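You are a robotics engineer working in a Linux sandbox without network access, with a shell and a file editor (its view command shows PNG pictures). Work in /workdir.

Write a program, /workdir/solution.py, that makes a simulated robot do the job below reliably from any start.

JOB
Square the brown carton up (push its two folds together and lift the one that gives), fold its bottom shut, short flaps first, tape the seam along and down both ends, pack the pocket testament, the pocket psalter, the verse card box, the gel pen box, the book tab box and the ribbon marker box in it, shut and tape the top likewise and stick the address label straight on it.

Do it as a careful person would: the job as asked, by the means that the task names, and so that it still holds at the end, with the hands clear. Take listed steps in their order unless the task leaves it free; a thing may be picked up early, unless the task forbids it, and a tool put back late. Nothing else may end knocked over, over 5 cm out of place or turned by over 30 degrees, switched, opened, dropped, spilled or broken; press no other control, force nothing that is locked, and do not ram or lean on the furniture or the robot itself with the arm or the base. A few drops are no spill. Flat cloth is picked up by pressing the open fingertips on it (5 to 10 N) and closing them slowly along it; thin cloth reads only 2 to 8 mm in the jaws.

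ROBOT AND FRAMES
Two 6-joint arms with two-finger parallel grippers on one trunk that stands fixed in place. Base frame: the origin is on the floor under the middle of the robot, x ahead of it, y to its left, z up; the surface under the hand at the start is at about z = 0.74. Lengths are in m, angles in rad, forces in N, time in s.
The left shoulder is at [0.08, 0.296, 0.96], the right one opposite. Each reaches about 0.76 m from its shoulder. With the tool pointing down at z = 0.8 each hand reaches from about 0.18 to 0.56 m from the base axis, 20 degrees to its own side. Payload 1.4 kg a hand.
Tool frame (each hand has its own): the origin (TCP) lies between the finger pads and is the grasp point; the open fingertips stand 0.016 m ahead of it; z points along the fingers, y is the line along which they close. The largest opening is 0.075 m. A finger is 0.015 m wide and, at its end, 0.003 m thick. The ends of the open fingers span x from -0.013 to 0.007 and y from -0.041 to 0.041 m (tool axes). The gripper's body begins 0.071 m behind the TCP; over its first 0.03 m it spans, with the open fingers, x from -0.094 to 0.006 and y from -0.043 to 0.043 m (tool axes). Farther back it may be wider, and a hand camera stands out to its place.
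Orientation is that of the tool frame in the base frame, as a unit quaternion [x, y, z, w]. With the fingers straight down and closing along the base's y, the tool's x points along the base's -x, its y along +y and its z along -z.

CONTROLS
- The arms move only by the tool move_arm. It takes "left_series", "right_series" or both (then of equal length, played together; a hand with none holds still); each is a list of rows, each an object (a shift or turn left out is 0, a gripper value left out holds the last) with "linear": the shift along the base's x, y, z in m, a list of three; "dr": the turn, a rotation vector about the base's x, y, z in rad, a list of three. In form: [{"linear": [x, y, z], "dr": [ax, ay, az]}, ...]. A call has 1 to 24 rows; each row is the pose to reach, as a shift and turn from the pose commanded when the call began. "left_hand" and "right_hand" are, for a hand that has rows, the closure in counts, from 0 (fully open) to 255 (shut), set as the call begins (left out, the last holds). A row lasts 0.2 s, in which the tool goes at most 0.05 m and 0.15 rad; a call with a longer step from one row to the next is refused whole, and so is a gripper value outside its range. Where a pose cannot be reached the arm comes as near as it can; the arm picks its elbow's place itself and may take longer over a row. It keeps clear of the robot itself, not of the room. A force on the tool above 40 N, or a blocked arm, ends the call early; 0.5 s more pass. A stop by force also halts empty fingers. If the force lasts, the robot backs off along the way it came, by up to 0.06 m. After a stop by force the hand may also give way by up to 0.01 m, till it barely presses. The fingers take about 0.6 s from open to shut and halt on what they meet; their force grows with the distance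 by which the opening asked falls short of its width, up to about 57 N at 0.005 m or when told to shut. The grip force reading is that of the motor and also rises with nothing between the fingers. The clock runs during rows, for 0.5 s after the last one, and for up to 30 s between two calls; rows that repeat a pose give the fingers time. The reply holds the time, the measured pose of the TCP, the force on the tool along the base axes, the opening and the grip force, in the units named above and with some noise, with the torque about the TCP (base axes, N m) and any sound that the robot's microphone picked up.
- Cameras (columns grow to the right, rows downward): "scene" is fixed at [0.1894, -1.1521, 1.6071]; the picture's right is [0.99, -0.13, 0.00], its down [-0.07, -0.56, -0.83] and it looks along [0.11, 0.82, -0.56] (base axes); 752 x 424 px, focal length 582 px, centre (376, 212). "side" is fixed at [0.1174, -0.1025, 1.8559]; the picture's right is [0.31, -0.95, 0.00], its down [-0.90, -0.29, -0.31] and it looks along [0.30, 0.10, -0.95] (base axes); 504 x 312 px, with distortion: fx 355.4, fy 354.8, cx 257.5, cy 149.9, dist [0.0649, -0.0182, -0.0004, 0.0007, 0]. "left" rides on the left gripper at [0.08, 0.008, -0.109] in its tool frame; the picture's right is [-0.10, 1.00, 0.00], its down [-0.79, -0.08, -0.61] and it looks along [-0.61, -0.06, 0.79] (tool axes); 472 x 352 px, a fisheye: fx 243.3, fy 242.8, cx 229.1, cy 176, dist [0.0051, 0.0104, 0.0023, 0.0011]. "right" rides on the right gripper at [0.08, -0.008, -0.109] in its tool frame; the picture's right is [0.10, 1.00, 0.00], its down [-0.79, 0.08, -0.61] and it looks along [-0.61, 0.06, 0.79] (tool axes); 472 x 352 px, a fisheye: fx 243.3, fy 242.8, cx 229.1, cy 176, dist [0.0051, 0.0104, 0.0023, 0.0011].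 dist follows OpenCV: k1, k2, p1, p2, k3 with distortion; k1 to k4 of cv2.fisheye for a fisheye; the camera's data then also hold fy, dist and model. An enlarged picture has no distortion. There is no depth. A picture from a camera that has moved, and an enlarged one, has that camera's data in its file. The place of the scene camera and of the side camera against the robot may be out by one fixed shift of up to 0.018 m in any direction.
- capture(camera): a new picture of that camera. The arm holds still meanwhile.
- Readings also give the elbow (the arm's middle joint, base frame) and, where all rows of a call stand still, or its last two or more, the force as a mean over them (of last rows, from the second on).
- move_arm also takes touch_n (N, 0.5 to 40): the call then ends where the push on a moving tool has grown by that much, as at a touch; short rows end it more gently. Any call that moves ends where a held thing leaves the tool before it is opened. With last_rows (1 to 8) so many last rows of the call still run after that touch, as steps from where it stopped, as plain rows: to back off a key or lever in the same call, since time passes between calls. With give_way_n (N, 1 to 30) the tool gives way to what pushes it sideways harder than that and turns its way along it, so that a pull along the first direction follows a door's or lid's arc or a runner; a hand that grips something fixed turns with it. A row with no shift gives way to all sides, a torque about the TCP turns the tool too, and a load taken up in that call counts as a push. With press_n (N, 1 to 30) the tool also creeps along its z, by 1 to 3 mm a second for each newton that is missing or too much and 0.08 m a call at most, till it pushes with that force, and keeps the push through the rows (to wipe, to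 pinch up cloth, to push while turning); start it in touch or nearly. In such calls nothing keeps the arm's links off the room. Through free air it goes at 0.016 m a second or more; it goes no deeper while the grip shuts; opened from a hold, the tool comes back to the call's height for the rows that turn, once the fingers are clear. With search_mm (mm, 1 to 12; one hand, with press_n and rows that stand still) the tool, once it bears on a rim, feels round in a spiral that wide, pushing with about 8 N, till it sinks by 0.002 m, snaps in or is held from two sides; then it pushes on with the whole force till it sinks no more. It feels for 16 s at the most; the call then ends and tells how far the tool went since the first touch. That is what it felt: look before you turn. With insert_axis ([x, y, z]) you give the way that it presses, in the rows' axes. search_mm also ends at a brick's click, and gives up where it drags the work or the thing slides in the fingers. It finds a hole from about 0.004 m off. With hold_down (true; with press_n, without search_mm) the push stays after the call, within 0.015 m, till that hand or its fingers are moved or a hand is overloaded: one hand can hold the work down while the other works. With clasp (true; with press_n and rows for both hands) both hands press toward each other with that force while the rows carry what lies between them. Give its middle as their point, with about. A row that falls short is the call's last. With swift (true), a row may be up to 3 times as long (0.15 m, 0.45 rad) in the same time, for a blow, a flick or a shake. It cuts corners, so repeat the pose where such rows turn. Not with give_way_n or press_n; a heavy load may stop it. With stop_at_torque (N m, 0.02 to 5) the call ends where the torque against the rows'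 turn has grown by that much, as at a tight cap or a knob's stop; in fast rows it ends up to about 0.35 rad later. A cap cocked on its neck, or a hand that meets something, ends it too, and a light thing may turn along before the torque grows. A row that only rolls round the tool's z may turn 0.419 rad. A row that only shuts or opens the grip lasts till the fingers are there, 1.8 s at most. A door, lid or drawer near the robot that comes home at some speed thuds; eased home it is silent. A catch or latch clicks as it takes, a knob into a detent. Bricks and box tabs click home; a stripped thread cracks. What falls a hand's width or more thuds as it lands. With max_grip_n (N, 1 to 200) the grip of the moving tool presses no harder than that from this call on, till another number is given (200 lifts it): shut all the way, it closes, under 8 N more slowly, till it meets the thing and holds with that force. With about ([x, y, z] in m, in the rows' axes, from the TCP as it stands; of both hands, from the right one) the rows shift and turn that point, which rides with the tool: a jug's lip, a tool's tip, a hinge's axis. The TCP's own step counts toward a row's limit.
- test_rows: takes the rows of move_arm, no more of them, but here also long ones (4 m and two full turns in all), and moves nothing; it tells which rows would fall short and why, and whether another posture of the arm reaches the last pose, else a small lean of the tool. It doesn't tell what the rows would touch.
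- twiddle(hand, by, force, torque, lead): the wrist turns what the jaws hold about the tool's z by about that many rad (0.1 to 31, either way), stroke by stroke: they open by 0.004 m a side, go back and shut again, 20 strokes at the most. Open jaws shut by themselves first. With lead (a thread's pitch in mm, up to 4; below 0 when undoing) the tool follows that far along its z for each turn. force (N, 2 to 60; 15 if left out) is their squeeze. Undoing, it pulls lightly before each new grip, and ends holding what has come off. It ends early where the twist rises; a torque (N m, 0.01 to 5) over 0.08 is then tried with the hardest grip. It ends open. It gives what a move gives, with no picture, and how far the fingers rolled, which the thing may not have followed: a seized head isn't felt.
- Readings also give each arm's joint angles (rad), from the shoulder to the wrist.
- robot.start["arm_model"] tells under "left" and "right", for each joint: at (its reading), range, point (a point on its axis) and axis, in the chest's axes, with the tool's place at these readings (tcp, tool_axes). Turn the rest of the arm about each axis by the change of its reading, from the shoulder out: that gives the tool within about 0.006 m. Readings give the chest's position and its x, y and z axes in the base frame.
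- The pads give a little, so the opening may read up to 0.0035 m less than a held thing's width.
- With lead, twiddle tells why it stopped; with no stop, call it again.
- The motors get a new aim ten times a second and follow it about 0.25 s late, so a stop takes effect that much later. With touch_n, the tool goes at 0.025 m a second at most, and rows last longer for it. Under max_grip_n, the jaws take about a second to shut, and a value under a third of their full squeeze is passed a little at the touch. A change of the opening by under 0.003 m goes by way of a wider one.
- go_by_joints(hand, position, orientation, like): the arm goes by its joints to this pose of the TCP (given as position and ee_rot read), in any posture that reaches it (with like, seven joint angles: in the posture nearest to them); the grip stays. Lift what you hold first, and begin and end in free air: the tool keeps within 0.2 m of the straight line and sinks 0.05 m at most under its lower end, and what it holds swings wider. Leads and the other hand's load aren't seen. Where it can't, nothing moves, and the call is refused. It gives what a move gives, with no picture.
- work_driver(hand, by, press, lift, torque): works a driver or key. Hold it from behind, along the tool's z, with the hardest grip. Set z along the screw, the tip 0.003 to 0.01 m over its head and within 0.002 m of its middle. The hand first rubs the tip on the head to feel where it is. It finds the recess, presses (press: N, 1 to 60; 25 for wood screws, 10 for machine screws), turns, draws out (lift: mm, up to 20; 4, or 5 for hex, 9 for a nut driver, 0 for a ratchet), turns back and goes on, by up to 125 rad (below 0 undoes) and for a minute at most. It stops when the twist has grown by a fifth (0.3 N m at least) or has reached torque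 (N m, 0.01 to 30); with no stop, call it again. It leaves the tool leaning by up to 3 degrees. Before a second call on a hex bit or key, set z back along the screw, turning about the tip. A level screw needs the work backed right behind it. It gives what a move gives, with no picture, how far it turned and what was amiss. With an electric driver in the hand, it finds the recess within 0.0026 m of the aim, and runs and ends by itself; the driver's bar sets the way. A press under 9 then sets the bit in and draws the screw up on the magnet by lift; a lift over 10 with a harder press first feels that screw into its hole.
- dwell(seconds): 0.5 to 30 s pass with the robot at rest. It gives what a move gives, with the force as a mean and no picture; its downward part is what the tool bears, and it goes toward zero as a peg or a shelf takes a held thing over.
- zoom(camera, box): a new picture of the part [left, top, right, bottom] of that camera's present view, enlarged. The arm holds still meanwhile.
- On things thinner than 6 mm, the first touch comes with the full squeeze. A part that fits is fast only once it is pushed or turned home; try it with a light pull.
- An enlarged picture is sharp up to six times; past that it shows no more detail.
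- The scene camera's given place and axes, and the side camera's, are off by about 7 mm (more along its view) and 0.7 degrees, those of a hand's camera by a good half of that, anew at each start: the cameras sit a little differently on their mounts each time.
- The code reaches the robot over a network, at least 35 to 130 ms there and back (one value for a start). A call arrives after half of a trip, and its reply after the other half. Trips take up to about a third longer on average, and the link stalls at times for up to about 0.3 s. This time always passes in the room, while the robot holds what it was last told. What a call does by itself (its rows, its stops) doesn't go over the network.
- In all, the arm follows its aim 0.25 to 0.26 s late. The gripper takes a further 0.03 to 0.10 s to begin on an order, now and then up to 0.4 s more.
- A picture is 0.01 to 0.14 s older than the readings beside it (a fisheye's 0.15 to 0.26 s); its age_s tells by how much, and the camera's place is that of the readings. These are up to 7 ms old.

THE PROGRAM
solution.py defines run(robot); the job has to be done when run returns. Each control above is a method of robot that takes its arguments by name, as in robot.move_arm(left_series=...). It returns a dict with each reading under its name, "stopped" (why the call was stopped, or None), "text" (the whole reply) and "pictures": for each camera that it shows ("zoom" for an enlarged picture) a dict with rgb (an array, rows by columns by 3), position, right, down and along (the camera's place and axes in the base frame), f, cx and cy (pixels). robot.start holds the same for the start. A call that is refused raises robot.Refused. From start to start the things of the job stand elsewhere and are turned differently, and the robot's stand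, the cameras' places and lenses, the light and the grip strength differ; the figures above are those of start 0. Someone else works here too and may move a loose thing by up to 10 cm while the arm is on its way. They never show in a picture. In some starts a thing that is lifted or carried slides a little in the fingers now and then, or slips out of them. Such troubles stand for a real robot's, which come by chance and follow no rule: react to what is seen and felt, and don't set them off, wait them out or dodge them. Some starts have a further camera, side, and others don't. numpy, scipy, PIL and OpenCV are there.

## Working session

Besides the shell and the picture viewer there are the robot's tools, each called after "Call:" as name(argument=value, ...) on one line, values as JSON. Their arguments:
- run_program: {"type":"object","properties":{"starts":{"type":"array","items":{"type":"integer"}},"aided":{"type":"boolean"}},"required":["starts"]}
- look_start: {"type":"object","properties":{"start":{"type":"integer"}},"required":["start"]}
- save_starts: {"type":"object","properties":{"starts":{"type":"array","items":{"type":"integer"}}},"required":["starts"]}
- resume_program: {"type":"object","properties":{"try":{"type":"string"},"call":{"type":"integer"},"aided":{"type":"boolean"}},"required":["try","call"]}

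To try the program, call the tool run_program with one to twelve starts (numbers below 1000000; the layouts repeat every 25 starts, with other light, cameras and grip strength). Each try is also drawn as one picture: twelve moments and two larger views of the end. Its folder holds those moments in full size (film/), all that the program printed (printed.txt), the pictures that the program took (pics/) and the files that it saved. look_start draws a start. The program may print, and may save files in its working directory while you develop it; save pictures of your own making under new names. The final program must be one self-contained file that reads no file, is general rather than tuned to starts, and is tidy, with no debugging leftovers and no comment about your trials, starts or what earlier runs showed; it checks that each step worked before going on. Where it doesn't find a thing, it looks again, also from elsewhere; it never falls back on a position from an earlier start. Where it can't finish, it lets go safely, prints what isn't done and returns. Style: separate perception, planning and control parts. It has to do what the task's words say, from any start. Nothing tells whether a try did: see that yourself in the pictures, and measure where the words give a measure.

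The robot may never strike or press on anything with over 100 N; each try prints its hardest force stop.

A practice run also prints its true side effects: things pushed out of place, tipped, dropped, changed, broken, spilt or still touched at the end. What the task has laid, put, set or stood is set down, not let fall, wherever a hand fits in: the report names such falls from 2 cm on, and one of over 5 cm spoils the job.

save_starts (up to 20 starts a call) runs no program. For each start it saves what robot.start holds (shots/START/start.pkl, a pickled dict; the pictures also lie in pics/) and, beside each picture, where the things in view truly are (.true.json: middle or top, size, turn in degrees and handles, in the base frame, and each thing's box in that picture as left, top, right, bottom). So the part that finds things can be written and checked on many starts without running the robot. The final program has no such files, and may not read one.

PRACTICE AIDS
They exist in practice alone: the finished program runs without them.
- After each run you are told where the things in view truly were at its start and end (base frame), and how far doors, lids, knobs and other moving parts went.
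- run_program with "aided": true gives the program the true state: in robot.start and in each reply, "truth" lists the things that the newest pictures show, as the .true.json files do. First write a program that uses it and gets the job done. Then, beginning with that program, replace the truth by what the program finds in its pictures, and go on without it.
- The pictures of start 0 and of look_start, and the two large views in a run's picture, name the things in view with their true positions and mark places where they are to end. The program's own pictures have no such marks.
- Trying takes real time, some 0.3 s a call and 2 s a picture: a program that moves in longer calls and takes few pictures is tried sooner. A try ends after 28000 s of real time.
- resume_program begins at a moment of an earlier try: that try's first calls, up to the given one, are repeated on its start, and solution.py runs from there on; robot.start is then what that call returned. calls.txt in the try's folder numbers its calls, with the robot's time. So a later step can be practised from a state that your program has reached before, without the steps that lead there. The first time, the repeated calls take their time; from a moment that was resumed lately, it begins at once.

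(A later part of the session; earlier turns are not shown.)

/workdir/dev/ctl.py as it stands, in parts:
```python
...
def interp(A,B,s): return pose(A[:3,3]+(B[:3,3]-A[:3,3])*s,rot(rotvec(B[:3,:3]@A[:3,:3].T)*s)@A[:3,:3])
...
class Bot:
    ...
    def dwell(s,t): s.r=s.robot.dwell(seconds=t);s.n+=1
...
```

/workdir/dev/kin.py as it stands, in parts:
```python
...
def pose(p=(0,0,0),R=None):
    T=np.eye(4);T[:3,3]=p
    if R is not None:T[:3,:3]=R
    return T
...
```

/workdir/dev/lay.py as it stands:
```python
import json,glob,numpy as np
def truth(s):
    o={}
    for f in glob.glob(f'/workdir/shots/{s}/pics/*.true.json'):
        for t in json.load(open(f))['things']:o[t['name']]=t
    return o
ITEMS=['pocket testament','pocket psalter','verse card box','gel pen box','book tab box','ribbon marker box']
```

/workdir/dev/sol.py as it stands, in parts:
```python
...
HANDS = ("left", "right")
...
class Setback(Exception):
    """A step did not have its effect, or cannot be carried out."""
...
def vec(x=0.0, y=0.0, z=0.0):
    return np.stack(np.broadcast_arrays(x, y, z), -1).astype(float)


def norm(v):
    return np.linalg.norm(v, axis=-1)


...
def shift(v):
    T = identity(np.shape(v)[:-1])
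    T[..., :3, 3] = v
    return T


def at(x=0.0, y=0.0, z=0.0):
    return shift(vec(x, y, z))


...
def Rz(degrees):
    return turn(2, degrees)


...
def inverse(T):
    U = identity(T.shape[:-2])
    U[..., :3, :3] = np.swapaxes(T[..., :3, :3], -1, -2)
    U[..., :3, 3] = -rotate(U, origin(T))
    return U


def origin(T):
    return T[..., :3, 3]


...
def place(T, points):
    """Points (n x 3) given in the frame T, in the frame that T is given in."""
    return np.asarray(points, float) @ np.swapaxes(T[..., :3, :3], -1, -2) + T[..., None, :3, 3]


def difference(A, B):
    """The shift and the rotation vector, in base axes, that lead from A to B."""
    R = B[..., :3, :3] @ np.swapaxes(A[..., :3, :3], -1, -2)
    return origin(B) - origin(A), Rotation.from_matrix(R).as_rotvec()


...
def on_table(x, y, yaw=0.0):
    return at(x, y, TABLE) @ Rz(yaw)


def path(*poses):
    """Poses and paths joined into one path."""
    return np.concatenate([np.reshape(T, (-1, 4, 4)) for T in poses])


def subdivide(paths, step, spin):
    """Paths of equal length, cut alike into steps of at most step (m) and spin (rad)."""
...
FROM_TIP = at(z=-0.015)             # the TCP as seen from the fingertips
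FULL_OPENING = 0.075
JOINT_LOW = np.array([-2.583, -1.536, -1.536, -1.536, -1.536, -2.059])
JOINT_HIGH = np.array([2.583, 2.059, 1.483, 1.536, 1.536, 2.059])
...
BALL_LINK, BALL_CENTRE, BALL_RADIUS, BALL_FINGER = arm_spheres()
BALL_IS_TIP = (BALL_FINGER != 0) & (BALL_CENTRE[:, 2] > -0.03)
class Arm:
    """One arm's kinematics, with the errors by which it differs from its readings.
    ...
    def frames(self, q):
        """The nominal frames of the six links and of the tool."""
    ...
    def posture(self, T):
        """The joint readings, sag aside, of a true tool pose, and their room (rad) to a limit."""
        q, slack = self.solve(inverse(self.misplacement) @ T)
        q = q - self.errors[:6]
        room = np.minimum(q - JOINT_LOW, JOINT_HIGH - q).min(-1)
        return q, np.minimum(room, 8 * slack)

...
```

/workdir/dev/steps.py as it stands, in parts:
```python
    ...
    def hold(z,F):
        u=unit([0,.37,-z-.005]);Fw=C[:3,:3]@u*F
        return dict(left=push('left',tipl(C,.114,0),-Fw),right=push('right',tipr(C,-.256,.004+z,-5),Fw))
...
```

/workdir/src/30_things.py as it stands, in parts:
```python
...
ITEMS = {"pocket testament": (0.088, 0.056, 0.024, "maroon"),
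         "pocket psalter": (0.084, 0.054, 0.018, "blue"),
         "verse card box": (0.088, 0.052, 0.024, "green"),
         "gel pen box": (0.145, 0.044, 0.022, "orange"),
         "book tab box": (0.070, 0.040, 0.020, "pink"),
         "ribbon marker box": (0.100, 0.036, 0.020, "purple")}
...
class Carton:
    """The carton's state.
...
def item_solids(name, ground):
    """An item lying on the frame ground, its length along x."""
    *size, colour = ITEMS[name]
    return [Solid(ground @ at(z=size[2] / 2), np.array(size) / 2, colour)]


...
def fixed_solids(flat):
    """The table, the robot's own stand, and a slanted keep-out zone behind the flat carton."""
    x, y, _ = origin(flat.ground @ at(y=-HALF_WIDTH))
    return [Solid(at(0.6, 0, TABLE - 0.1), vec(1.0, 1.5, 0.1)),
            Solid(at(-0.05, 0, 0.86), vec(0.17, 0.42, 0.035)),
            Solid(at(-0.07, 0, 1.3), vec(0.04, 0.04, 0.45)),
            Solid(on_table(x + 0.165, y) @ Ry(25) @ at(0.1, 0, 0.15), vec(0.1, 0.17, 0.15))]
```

```bash
cd /workdir; cat runs/*/printed.txt | grep TEXT | sed 's/[0-9.]\+/N/g' | sort | uniq -c | sort -rn | cut -c1-420; tail -3 runs/040_start10/calls.txt
```

```text
      9    TEXT ['heard: rip']
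      6    TEXT ['stops so far: N, the hardest at N N']
      6    TEXT ['right hand out of reach, approached as far as the arm can: row N (row N: joint N at its end (N is at the shoulder); short by N m and N rad)']
      6    TEXT ["right hand out of reach, approached as far as the arm can: row N (row N: the arm would meet the robot's body; short by N m and N rad)"]
      5    TEXT ['stopped in row N (right hand): the force on the tool passed its limit at N N (the readings are from after the stop); the commanded pose is now the measured one']
      5    TEXT ['heard: snap']
      4    TEXT ["left hand out of reach, approached as far as the arm can: row N (row N: the arm would meet the robot's body; short by N m and N rad)"]
      2    TEXT ['stops so far: N, the hardest at N N', 'stopped in row N (right hand): the force on the tool passed its limit at N N (the readings are from after the stop); the commanded pose is now the measured one']
      2    TEXT ['left hand out of reach, approached as far as the arm can: row N (row N: the arm would meet the other arm; short by N m and N rad)']
      2    TEXT ['left hand out of reach, approached as far as the arm can: row N (row N: joint N at its end (N is at the shoulder); short by N m and N rad)']
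      2    TEXT ['heard: snap, rip']
      1    TEXT ['stopped in row N (left hand): the force on the tool passed its limit at N N (the readings are from after the stop); the commanded pose is now the measured one']
      1    TEXT ['stopped in row N (left hand): the arm was blocked; the commanded pose is now the measured one']
      1    TEXT ['right hand out of reach, approached as far as the arm can: row N (row N: the arm would meet the other arm; short by N m and N rad)']
      1    TEXT ["stopped in row N (right hand): the force on the tool changed by as much as was asked; the commanded pose now lies on the row's line, as far along as the tool got"]
      1    TEXT ["stopped in row N (left hand): the force on the tool changed by as much as was asked; the commanded pose now lies on the row's line, as far along as the tool got"]
201 388.3 s move_arm
202 388.4 s zoom
203 388.5 s zoom
```

```bash
cd /workdir; cat >> src/30_things.py <<'E'


@dataclass
class World:
    """All that the program believes about the robot and the table."""

    arms: dict = field(default_factory=lambda: {hand: Arm(hand) for hand in HANDS})
    aim: dict = field(default_factory=dict)         # hand -> commanded pose, as the robot reads
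    opening: dict = field(default_factory=lambda: dict.fromkeys(HANDS, FULL_OPENING))
    load: dict = field(default_factory=dict)        # hand -> held solids, in the tool frame
    fixed: list = field(default_factory=list)
    items: dict = field(default_factory=dict)       # name -> ground frame, while on the table
    carton: Carton = None
    gun: np.ndarray = None                          # while it lies on the table
    feeder: np.ndarray = None                       # the label's frame on its feeder

    def tool(self, hand):
        return self.arms[hand].true(self.aim[hand])

    def obstacles(self):
        groups = {name: item_solids(name, ground) for name, ground in self.items.items()}
        groups["table"], groups["fixed"] = self.fixed[:1], self.fixed[1:]
        for name, state, solids in (("carton", self.carton, Carton.solids),
                                    ("gun", self.gun, gun_solids),
                                    ("feeder", self.feeder, feeder_solids)):
            if state is not None:
                groups[name] = solids(state)
        return groups
E
cat > src/50_planning.py <<'E'
# ======================================================================================
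# Planning: clearances, routes and the tuning of manoeuvres
# ======================================================================================

@dataclass
class Move:
    """Paths of one or both hands, played together."""

    paths: dict
    step: float = 0.04                                  # the longest shift in one row
    rest: int = 0                                       # rows of standing still at the end
    opening: dict = field(default_factory=dict)         # set as the move begins
    touch: tuple = ()                                   # what fingertips and load may touch
    ignore: tuple = ()                                  # what moves along, or is gone by then


def gaps(centres, radii, solids):
    """The clearance between balls (... x n x 3) and the nearest solid."""
    nearest = np.full(centres.shape[:-1], 1.0)
    for solid in solids:
        local = np.abs((centres - origin(solid.pose)) @ solid.pose[:3, :3])
        if solid.form == "drum":
            local = vec(np.hypot(local[..., 0], local[..., 1]), 0, local[..., 2])
        beyond = local - solid.half
        nearest = np.minimum(nearest, norm(np.maximum(beyond, 0)) + np.minimum(beyond.max(-1), 0))
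    return nearest - radii


def ball_gaps(a, a_radii, b, b_radii):
    squares = (a * a).sum(-1)[..., None] + (b * b).sum(-1)[..., None, :]
    distances = np.sqrt(np.maximum(squares - 2 * a @ np.swapaxes(b, -1, -2), 0))
    return (distances - a_radii[:, None] - b_radii).min((-1, -2))


def filling_balls(solids):
    centres, radii = [np.zeros((0, 3))], []
    for solid in solids:
        radius = max(solid.half.min(), 0.01)
        spans = np.maximum(solid.half - radius, 0) * (0.8 if solid.form == "drum" else 1.0)
        axes = [np.linspace(-span, span, 1 + int(np.ceil(span / radius / 1.5))) for span in spans]
        grid = np.stack(np.meshgrid(*axes), -1).reshape(-1, 3)
        centres.append(place(solid.pose, grid))
        radii += [radius] * len(grid)
    return np.concatenate(centres), np.array(radii)


class Planner:
    """Rates moves by their room: 1 or more is comfortable, under 0 collides or is out of reach."""

    JOINT_ROOM, FREE_ROOM, WORK_ROOM, ARM_ROOM, SELF_ROOM = 0.1, 0.02, 0.008, 0.05, 0.02

    def __init__(self, world):
        self.world = world
        self.obstacles = world.obstacles()
        self.loads = {hand: filling_balls(world.load.get(hand, ())) for hand in HANDS}
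        self.tools = {hand: world.tool(hand) for hand in HANDS}
        self.random = np.random.default_rng(0)

    def rooms(self, move, tools, opening):
        """The room of each pose (columns) in each respect (rows)."""
        near = [s for name, group in self.obstacles.items() for s in group
                if name in move.touch and name not in move.ignore]
        far = [s for name, group in self.obstacles.items() for s in group
               if name not in move.touch + move.ignore]
        own = len(BALL_RADIUS)
        rows, true, nominal = [], [], []
        for hand, arm in self.world.arms.items():
            poses = path(move.paths.get(hand, tools[hand]))
            q, joint_room = arm.posture(poses)
            load, load_radii = self.loads[hand]
            balls = np.concatenate([arm.balls(q, opening[hand]), place(poses, load)], 1)
            radii = np.r_[BALL_RADIUS, load_radii]
            true += [balls, radii]
            nominal += [arm.balls(q, opening[hand], true=False), BALL_RADIUS]
            if hand in move.paths:
                body, limb = np.flatnonzero(~BALL_IS_TIP), np.flatnonzero(BALL_LINK <= 2)[:-1]
                tool = np.r_[np.flatnonzero(BALL_LINK == 6)[3:], own:len(radii)]
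                itself = ball_gaps(balls[:, limb], radii[limb], balls[:, tool], radii[tool])
                rows += [joint_room / self.JOINT_ROOM,
                         gaps(balls, radii, far).min(-1) / self.FREE_ROOM,
                         gaps(balls[:, body], radii[body], near).min(-1) / self.WORK_ROOM,
                         itself / self.SELF_ROOM]
        return np.array(rows + [np.minimum(ball_gaps(*true), ball_gaps(*nominal)) / self.ARM_ROOM])

    def rate(self, moves):
        """The least room of a manoeuvre, and a cost that sums up what is lacking."""
        tools, opening = dict(self.tools), dict(self.world.opening)
        least = []
        for move in moves.values():
            opening.update(move.opening)
            least += list(self.rooms(move, tools, opening).min(1))
            tools.update({hand: path(poses)[-1] for hand, poses in move.paths.items()})
        return min(least), (np.maximum(1 - np.array(least), 0) ** 2).sum()

    def descend(self, rate, starts, spread, low, high, rounds):
        """Random descent on the cost until the room is comfortable; gives room and argument."""
        room, cost, best = min(((*rate(x), x) for x in starts), key=lambda result: result[1])
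        for _ in range(rounds):
            if room >= 0.95:
                break
            chosen = self.random.random(len(best)) < max(0.4, 1.5 / len(best))
            size = 10 ** self.random.uniform(-1.3, 0)
            x = np.clip(best + size * chosen * self.random.normal(0, spread, len(best)), low, high)
            result = rate(x)
            if result[1] < cost:
                (room, cost), best = result, x
        return room, best

    def tune(self, build, rounds=250, **ranges):
        """The manoeuvre build(**values) with most room; ranges are (preferred, low, high)."""
        preferred, low, high = np.array(list(ranges.values()), float).T

        def rate(x):
            room, cost = self.rate(build(**dict(zip(ranges, x))))
            return room, cost + 0.3 * (((x - preferred) / (high - low)) ** 2).sum()

        room, best = self.descend(rate, [preferred], (high - low) / 2, low, high, rounds)
        values = dict(zip(ranges, best))
        return Plan(room, values, build(**values))

    def route(self, hand, goal, opening):
        """A path through free air from where the hand is to the goal."""
        arm = self.world.arms[hand]
        first, last = arm.posture(path(self.tools[hand], goal))[0]
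        opening = {**self.world.opening, hand: max(opening, self.world.opening[hand])}
        ends = self.rooms(Move({hand: path(self.tools[hand], goal)}), self.tools, opening)

        def through(vias):
            corners = np.vstack([first, vias.reshape(2, 6), last])
            marks = np.r_[0, np.cumsum(np.abs(np.diff(corners, axis=0) * LEVERS).max(1) + 1e-6)]
            along = np.linspace(0, marks[-1], 2 + int(marks[-1] / 0.02))
            q = np.stack([np.interp(along, marks, joint) for joint in corners.T], 1)
            return arm.tool(q, sag=0.0), along

        def rate(vias):
            poses, along = through(vias)
            # Close to the ends no more room is asked for than the ends themselves have.
            asked = np.minimum(ends[:, :1] + 6 * along, ends[:, 1:] + 6 * (along[-1] - along))
            room = self.rooms(Move({hand: poses}), self.tools, opening) + 1 - np.minimum(asked, 1)
            return room.min(), (np.maximum(1 - room, 0) ** 2).sum() + along[-1]

        straight = np.linspace(first, last, 4)[1:3]
        starts = [(straight + lift * RAISE).ravel() for lift in (0, 0.2, 0.4, 0.7)]
        low, high = np.tile(JOINT_LOW + 0.1, 2), np.tile(JOINT_HIGH - 0.1, 2)
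        room, vias = self.descend(rate, np.clip(starts, low, high), 0.6, low, high, 500)
        if room < 0.4:
            raise Setback(f"the {hand} hand has no free way")
        return through(vias)[0][1:]


Plan = namedtuple("Plan", "room values moves")
LEVERS = np.array([0.45, 0.45, 0.35, 0.25, 0.2, 0.15])      # how far a joint's turn moves the hand
RAISE = np.array([0, -1.0, 0, 0, 0, 0])                     # the joint motion that lifts the hand
E
cat > src/60_control.py <<'E'
# ======================================================================================
# Control
# ======================================================================================

class Control:
    """Plays moves on the robot and keeps the latest readings."""

    ROWS = 24

    def __init__(self, robot, world):
        self.robot, self.world = robot, world
        self.reply = robot.start
        self.heard = []
        for hand in HANDS:
            world.aim[hand] = self.reading(hand)

    def reading(self, hand):
        return tool_reading(self.reply, hand)

    def tool(self, hand):
        """Where the tool truly is, as far as the readings tell."""
        return self.world.arms[hand].true(self.reading(hand))

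    def tip(self, hand):
        return origin(self.tool(hand) @ inverse(FROM_TIP))

    def width(self, hand):
        return self.reply[f"{hand}_gripper_width"]

    def wait(self, seconds):
        self.reply = self.robot.dwell(seconds=seconds)

    def play(self, *moves, **options):
        """Play moves one after the other; a stop or a row that falls short is a setback."""
        self.heard = []
        for move in moves:
            arms, aim = self.world.arms, self.world.aim
            spin = min(0.13, 0.04 + 3 * move.step)
            true = subdivide({hand: path(self.world.tool(hand), poses)
                              for hand, poses in move.paths.items()}, move.step, spin)
            rows = subdivide({hand: path(aim[hand], arms[hand].reading(poses[1:]))
                              for hand, poses in true.items()}, 0.048, 0.145)
            rows = {hand: path(poses[1:], *[poses[-1]] * move.rest) for hand, poses in rows.items()}
            self.world.opening.update(move.opening)
            closures = {f"{hand}_hand": int(round(255 * (1 - opening / FULL_OPENING)))
                        for hand, opening in move.opening.items()}
            for first in range(0, max(map(len, rows.values())), self.ROWS):
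                batch = {hand: poses[first:first + self.ROWS] for hand, poses in rows.items()}
                self.send(batch, {**closures, **options})

    def send(self, rows, options):
        series = {}
        for hand, poses in rows.items():
            steps = zip(*difference(self.world.aim[hand], poses))
            series[f"{hand}_series"] = [{"linear": move.tolist(), "dr": spin.tolist()}
                                        for move, spin in steps]
        self.reply = self.robot.move_arm(**series, **options)
        lines = self.reply["text"].splitlines()
        for line in lines:
            if line.startswith("heard:"):
                self.heard += line[len("heard:"):].replace(",", " ").split()
        trouble = self.reply["stopped"] or next((l for l in lines if "out of reach" in l), None)
        for hand, poses in rows.items():
            self.world.aim[hand] = self.reading(hand) if trouble else poses[-1]
        if trouble:
            raise Setback(trouble)

    def grip(self, hand, force=200):
        """Shut the fingers with at most that force; gives the width of what they hold."""
        still = Move({hand: self.world.tool(hand)}, rest=5, opening={hand: 0.0})
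        self.play(still, max_grip_n=force)
        self.world.opening[hand] = self.width(hand)
        return self.width(hand)

    def release(self, hand, opening):
        self.play(Move({hand: self.world.tool(hand)}, rest=2, opening={hand: opening}),
                  max_grip_n=200)
        self.world.load.pop(hand, None)
E
cat > src/40_perception.py <<'E'
def tool_reading(reply, hand):
    T = shift(reply[f"{hand}_position"])
    T[:3, :3] = Rotation.from_quat(reply[f"{hand}_ee_rot"]).as_matrix()
    return T
E
tools/build; cat > dev/fake.py <<'E'
"""worlds built from the saved truth, for offline planning"""
import sys;sys.path.insert(0,'/workdir/dev')
from sol import *
import lay,pickle,time
np.set_printoptions(precision=3,suppress=True,linewidth=200)
PARKQ={'left':np.array([.3,-.4,.2,1.2,0,0]),'right':np.array([-.3,-.4,.2,1.2,0,0])}
def world(s,seed=None):
    t=lay.truth(s);w=World();c=t['brown carton']
    if seed is not None:
        r=np.random.default_rng(seed);w.arms={h:Arm(h,r.normal(0,.8,18)*Arm.ERROR_SPREAD) for h in HANDS}
    w.carton=Carton(on_table(*c['centre'][:2],c['yaw']+90));w.fixed=fixed_solids(w.carton)
    w.items={n:on_table(*t[n]['centre'][:2],t[n]['yaw']+90) for n in ITEMS}
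    l=t['address label'];w.feeder=shift(l['centre'])@Rz(l['yaw']+90)
    w.gun=at(l['centre'][0]+.1415,l['centre'][1]+.14-.0505,.769)
    for h in HANDS:w.aim[h]=w.arms[h].frames(PARKQ[h])[-1]
    return w
def explain(P,moves,lim=.95):
    tools,opening=dict(P.tools),dict(P.world.opening);o=[]
    for n,m in moves.items():
        opening.update(m.opening);r=P.rooms(m,tools,opening)
        names=[h[0]+'.'+k for h in HANDS if h in m.paths for k in('joint','free','work','self')]+['arms']
        for k,a in zip(names,r):
            if a.min()<lim:
                x=''
                if 'joint' in k: h='left' if k[0]=='l' else 'right';x=np.degrees(P.world.arms[h].posture(path(m.paths[h])[a.argmin()])[0]).round().astype(int)
                o.append(f'{n}:{k}[{a.argmin()}]={a.min():.2f}{x}')
        tools.update({h:path(p)[-1] for h,p in m.paths.items()})
    return ' '.join(o)
def fmt(v): return ' '.join(f'{k}={x:.3g}' for k,x in v.items())
E
python3 - <<'E'
import sys;sys.path.insert(0,'/workdir/dev')
import lay
for s in range(25):
    t=lay.truth(s);c=t['brown carton'];l=t.get('address label');print(s,c['centre'][:2],c['yaw']+90,l and (l['centre'][:2],l['yaw']+90))
E
grep -B1 "robot's body" runs/*/printed.txt | cut -c1-200 | head -20
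```

```text
0 [0.335, 0.068] 1.0 ([0.327, -0.439], -4.0)
1 [0.411, 0.121] -10.0 ([0.335, -0.375], 0.0)
2 [0.424, 0.054] 9.0 ([0.394, -0.435], -7.0)
3 [0.32, -0.058] 3.0 ([0.255, -0.53], 2.0)
4 [0.387, 0.07] 0.0 ([0.335, -0.425], 0.0)
5 [0.386, -0.017] 17.0 ([0.355, -0.492], 3.0)
6 [0.382, 0.036] 4.0 ([0.369, -0.478], -4.0)
7 [0.483, 0.02] 1.0 ([0.439, -0.492], 3.0)
8 [0.386, 0.007] -11.0 ([0.405, -0.535], 6.0)
9 [0.437, -0.03] 0.0 ([0.385, -0.525], 0.0)
10 [0.387, -0.009] -10.0 ([0.446, -0.493], -2.0)
11 [0.487, 0.12] 0.0 ([0.435, -0.375], 0.0)
12 [0.389, 0.088] 13.0 ([0.388, -0.429], -11.0)
13 [0.395, 0.111] -4.0 ([0.324, -0.387], -2.0)
14 [0.349, 0.066] 1.0 ([0.358, -0.441], 5.0)
15 [0.37, 0.144] -13.0 ([0.346, -0.389], 2.0)
16 [0.485, -0.019] 16.0 ([0.503, -0.534], 0.0)
17 [0.334, 0.1] -24.0 ([0.414, -0.385], -7.0)
18 [0.41, -0.04] 17.0 ([0.438, -0.534], 5.0)
19 [0.435, 0.059] 13.0 ([0.403, -0.443], 7.0)
20 [0.391, -0.035] 7.0 ([0.415, -0.531], -8.0)
21 [0.411, 0.115] 5.0 ([0.394, -0.394], -3.0)
22 [0.498, -0.058] 0.0 ([0.494, -0.53], -11.0)
23 [0.387, -0.08] 0.0 ([0.335, -0.575], 0.0)
24 [0.352, 0.022] -1.0 ([0.305, -0.494], -3.0)
runs/006_start10/printed.txt:   TEXT ["left hand out of reach, approached as far as the arm can: row 4 (row 4: the arm would meet the robot's body; short by 0.005 m and 0.087 rad)"]
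runs/006_start10/printed.txt:   TEXT ["left hand out of reach, approached as far as the arm can: row 1 (row 1: the arm would meet the robot's body; short by 0.005 m and 0.07 rad)"]
runs/006_start10/printed.txt:   TEXT ["left hand out of reach, approached as far as the arm can: row 4 (row 4: the arm would meet the robot's body; short by 0.011 m and 0.157 rad)"]
runs/006_start10/printed.txt:   TEXT ["right hand out of reach, approached as far as the arm can: row 4 (row 4: the arm would meet the robot's body; short by 0.005 m and 0.122 rad)"]
runs/006_start10/printed.txt:   TEXT ["right hand out of reach, approached as far as the arm can: row 6 (row 6: the arm would meet the robot's body; short by 0.008 m and 0.035 rad)"]
runs/006_start10/printed.txt:   TEXT ["right hand out of reach, approached as far as the arm can: row 7 (row 7: the arm would meet the robot's body; short by 0.012 m and 0.035 rad)"]
--
runs/006_start4/printed.txt:   TEXT ["left hand out of reach, approached as far as the arm can: row 3 (row 3: the arm would meet the robot's body; short by 0.002 m and 0.052 rad)"]
--
runs/006_start4/printed.txt-   TEXT ['left hand out of reach, approached as far as the arm can: row 9 (row 9: joint 6 at its end (1 is at the shoulder); short by 0.003 m and 0.017 rad)']
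runs/006_start4/printed.txt:   TEXT ["right hand out of reach, approached as far as the arm can: row 14 (row 14: the arm would meet the robot's body; short by 0.007 m and 0.052 rad)"]
runs/006_start4/printed.txt:   TEXT ["right hand out of reach, approached as far as the arm can: row 11 (row 11: the arm would meet the robot's body; short by 0.004 m and 0.035 rad)"]
runs/006_start4/printed.txt:   TEXT ["right hand out of reach, approached as far as the arm can: row 1 (row 1: the arm would meet the robot's body; short by 0.004 m and 0.087 rad)"]
```

```bash
cd /workdir; cat runs/006_start10/solution.py; cat > /tmp/t.py <<'E'
from fake import *
for r in ('006_start10','006_start4'):
    D,_=pickle.load(open(f'/workdir/runs/{r}/data.pkl','rb'));o=[]
    for d in D:
        a=Arm(d['hand']);b=a.balls(d['q'],.075);limb=np.flatnonzero(BALL_LINK<=2)[:-1];tool=np.flatnonzero(BALL_LINK==6)[3:]
        G=norm(b[limb][:,None]-b[tool])-BALL_RADIUS[limb][:,None]-BALL_RADIUS[tool];i,j=np.unravel_index(G.argmin(),G.shape)
        o.append((round(G.min(),3),int(limb[i]),BALL_CENTRE[tool[j]].round(3).tolist(),np.degrees(d['q']).round().tolist()))
    for x in sorted(o)[:6]:print(x)
E
PYTHONPATH=dev python3 /tmp/t.py
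```

```text
import sys; sys.path.insert(0,'/workdir/dev')
from ctl import *
import time
def run(robot):
    b=Bot(robot);t0=time.time()
    c=b.truth['brown carton']
    C=pose([*c['centre'][:2],0.74],rz(np.radians(c['yaw']+90)))
    mid=app(C,[0,-0.075,0.01])
    park={h:pose([0.25,0.48*SIDE[h],1.0],rz(0.6*SIDE[h])@DOWN) for h in HANDS}
    b.move(left=park['left'],right=park['right'],say=False)
    D=[]
    b.cap('scene');D.append(dict(hand='scene',pic=b.zoom('scene',mid,0.22),truth=b.seen))
    rng=np.random.default_rng(1)
    for h in HANDS:
        Ts=[]
        while len(Ts)<30:
            q=rng.uniform(LO,HI);T=fk(h,q)
            if ik(h,T)[1]<0.15 or np.abs(ik(h,T)[0]-q).max()>1e-3 or abs(q[4])>1.0:continue
            cp=app(T,[0.08,0,-0.109]);al=T[:3,:3]@unit([-0.36,0,0.93])
            d=mid-cp
            if not(0.86<T[2,3]<1.15 and cp[2]>0.93 and 0.2<T[0,3]<0.52 and abs(T[1,3])<0.3 and cp[0]>0.12):continue
            if unit(d)@al<0.95:continue
            Ts.append((q,T))
        cur=b.q(h)
        while Ts:
            i=int(np.argmin([np.linalg.norm(q-cur) for q,T in Ts]));q,T=Ts.pop(i)
            n=int(np.abs(q-cur).max()/0.08)+1
            b.move(**{h:[fk(h,cur+(q-cur)*(k+1)/n) for k in range(n)]},say=False,hold=2)
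            cur=q
            p=b.cap(h)
            D.append(dict(hand=h,pic=p,q=b.q(h),T=b.T(h),cmd=T,truth=b.seen,F=b.F(h),M=b.r[h+'_ft_torque']))
        q=ik(h,park[h])[0];n=int(np.abs(q-cur).max()/0.08)+1
        b.move(**{h:[fk(h,cur+(q-cur)*(k+1)/n) for k in range(n)]},say=False)
    pickle.dump((D,b.truth),open('data.pkl','wb'));print(time.time()-t0)Traceback (most recent call last):
  File "/tmp/t.py", line 1, in <module>
    from fake import *
  File "/workdir/dev/fake.py", line 3, in <module>
    from sol import *
  File "/workdir/dev/sol.py", line 11, in <module>
    import cv2
ModuleNotFoundError: No module named 'cv2'
```

```bash
cd /workdir; echo $PYTHONPATH; cat > tools/py <<'E'
#!/bin/bash
# py script [args]: rebuilds dev/sol.py and runs a dev script against it
/workdir/tools/build; OMP_NUM_THREADS=1 OPENBLAS_NUM_THREADS=1 PYTHONPATH=$PYTHONPATH:/workdir/dev exec python3 "$@"
E
chmod +x tools/py; tools/py /tmp/t.py
```

```text
  File "/tmp/t.py", line 5, in <module>
    a=Arm(d['hand']);b=a.balls(d['q'],.075);limb=np.flatnonzero(BALL_LINK<=2)[:-1];tool=np.flatnonzero(BALL_LINK==6)[3:]
  File "/workdir/dev/sol.py", line 206, in __init__
    self.foot = at(0.06, 0.3 * SIDE[hand], 0.96)
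                               ~~~~^^^^^^
KeyError: 'scene'
```

```bash
cd /workdir; sed -i 's/for d in D:/for d in D[1:]:/' /tmp/t.py; tools/py /tmp/t.py
```

```text
(np.float64(0.003), 0, [0.088, 0.0, -0.119], [17.0, -27.0, 43.0, 62.0, 39.0, 17.0])
(np.float64(0.013), 0, [0.088, 0.0, -0.119], [12.0, -33.0, 50.0, 49.0, -31.0, -17.0])
(np.float64(0.021), 0, [0.088, 0.0, -0.119], [18.0, -23.0, 42.0, 53.0, -24.0, -10.0])
(np.float64(0.037), 1, [0.088, 0.0, -0.119], [22.0, -8.0, 28.0, 76.0, 54.0, 3.0])
(np.float64(0.041), 0, [-0.005, 0.035, -0.08], [62.0, -65.0, 65.0, 62.0, 35.0, -60.0])
(np.float64(0.043), 7, [0.088, 0.0, -0.119], [79.0, 26.0, -11.0, 88.0, 47.0, -26.0])
(np.float64(0.004), 0, [0.088, 0.0, -0.119], [17.0, -26.0, 43.0, 61.0, 39.0, 17.0])
(np.float64(0.021), 0, [0.088, 0.0, -0.119], [18.0, -23.0, 43.0, 52.0, -24.0, -9.0])
(np.float64(0.033), 0, [0.088, 0.0, -0.119], [6.0, -39.0, 57.0, 42.0, -35.0, -25.0])
(np.float64(0.033), 0, [0.088, 0.0, -0.119], [6.0, -39.0, 57.0, 42.0, -35.0, -24.0])
(np.float64(0.038), 2, [0.088, 0.0, -0.119], [21.0, -8.0, 29.0, 76.0, 54.0, 2.0])
(np.float64(0.043), 0, [0.088, 0.0, -0.119], [-7.0, -1.0, 47.0, 39.0, -36.0, -7.0])
```

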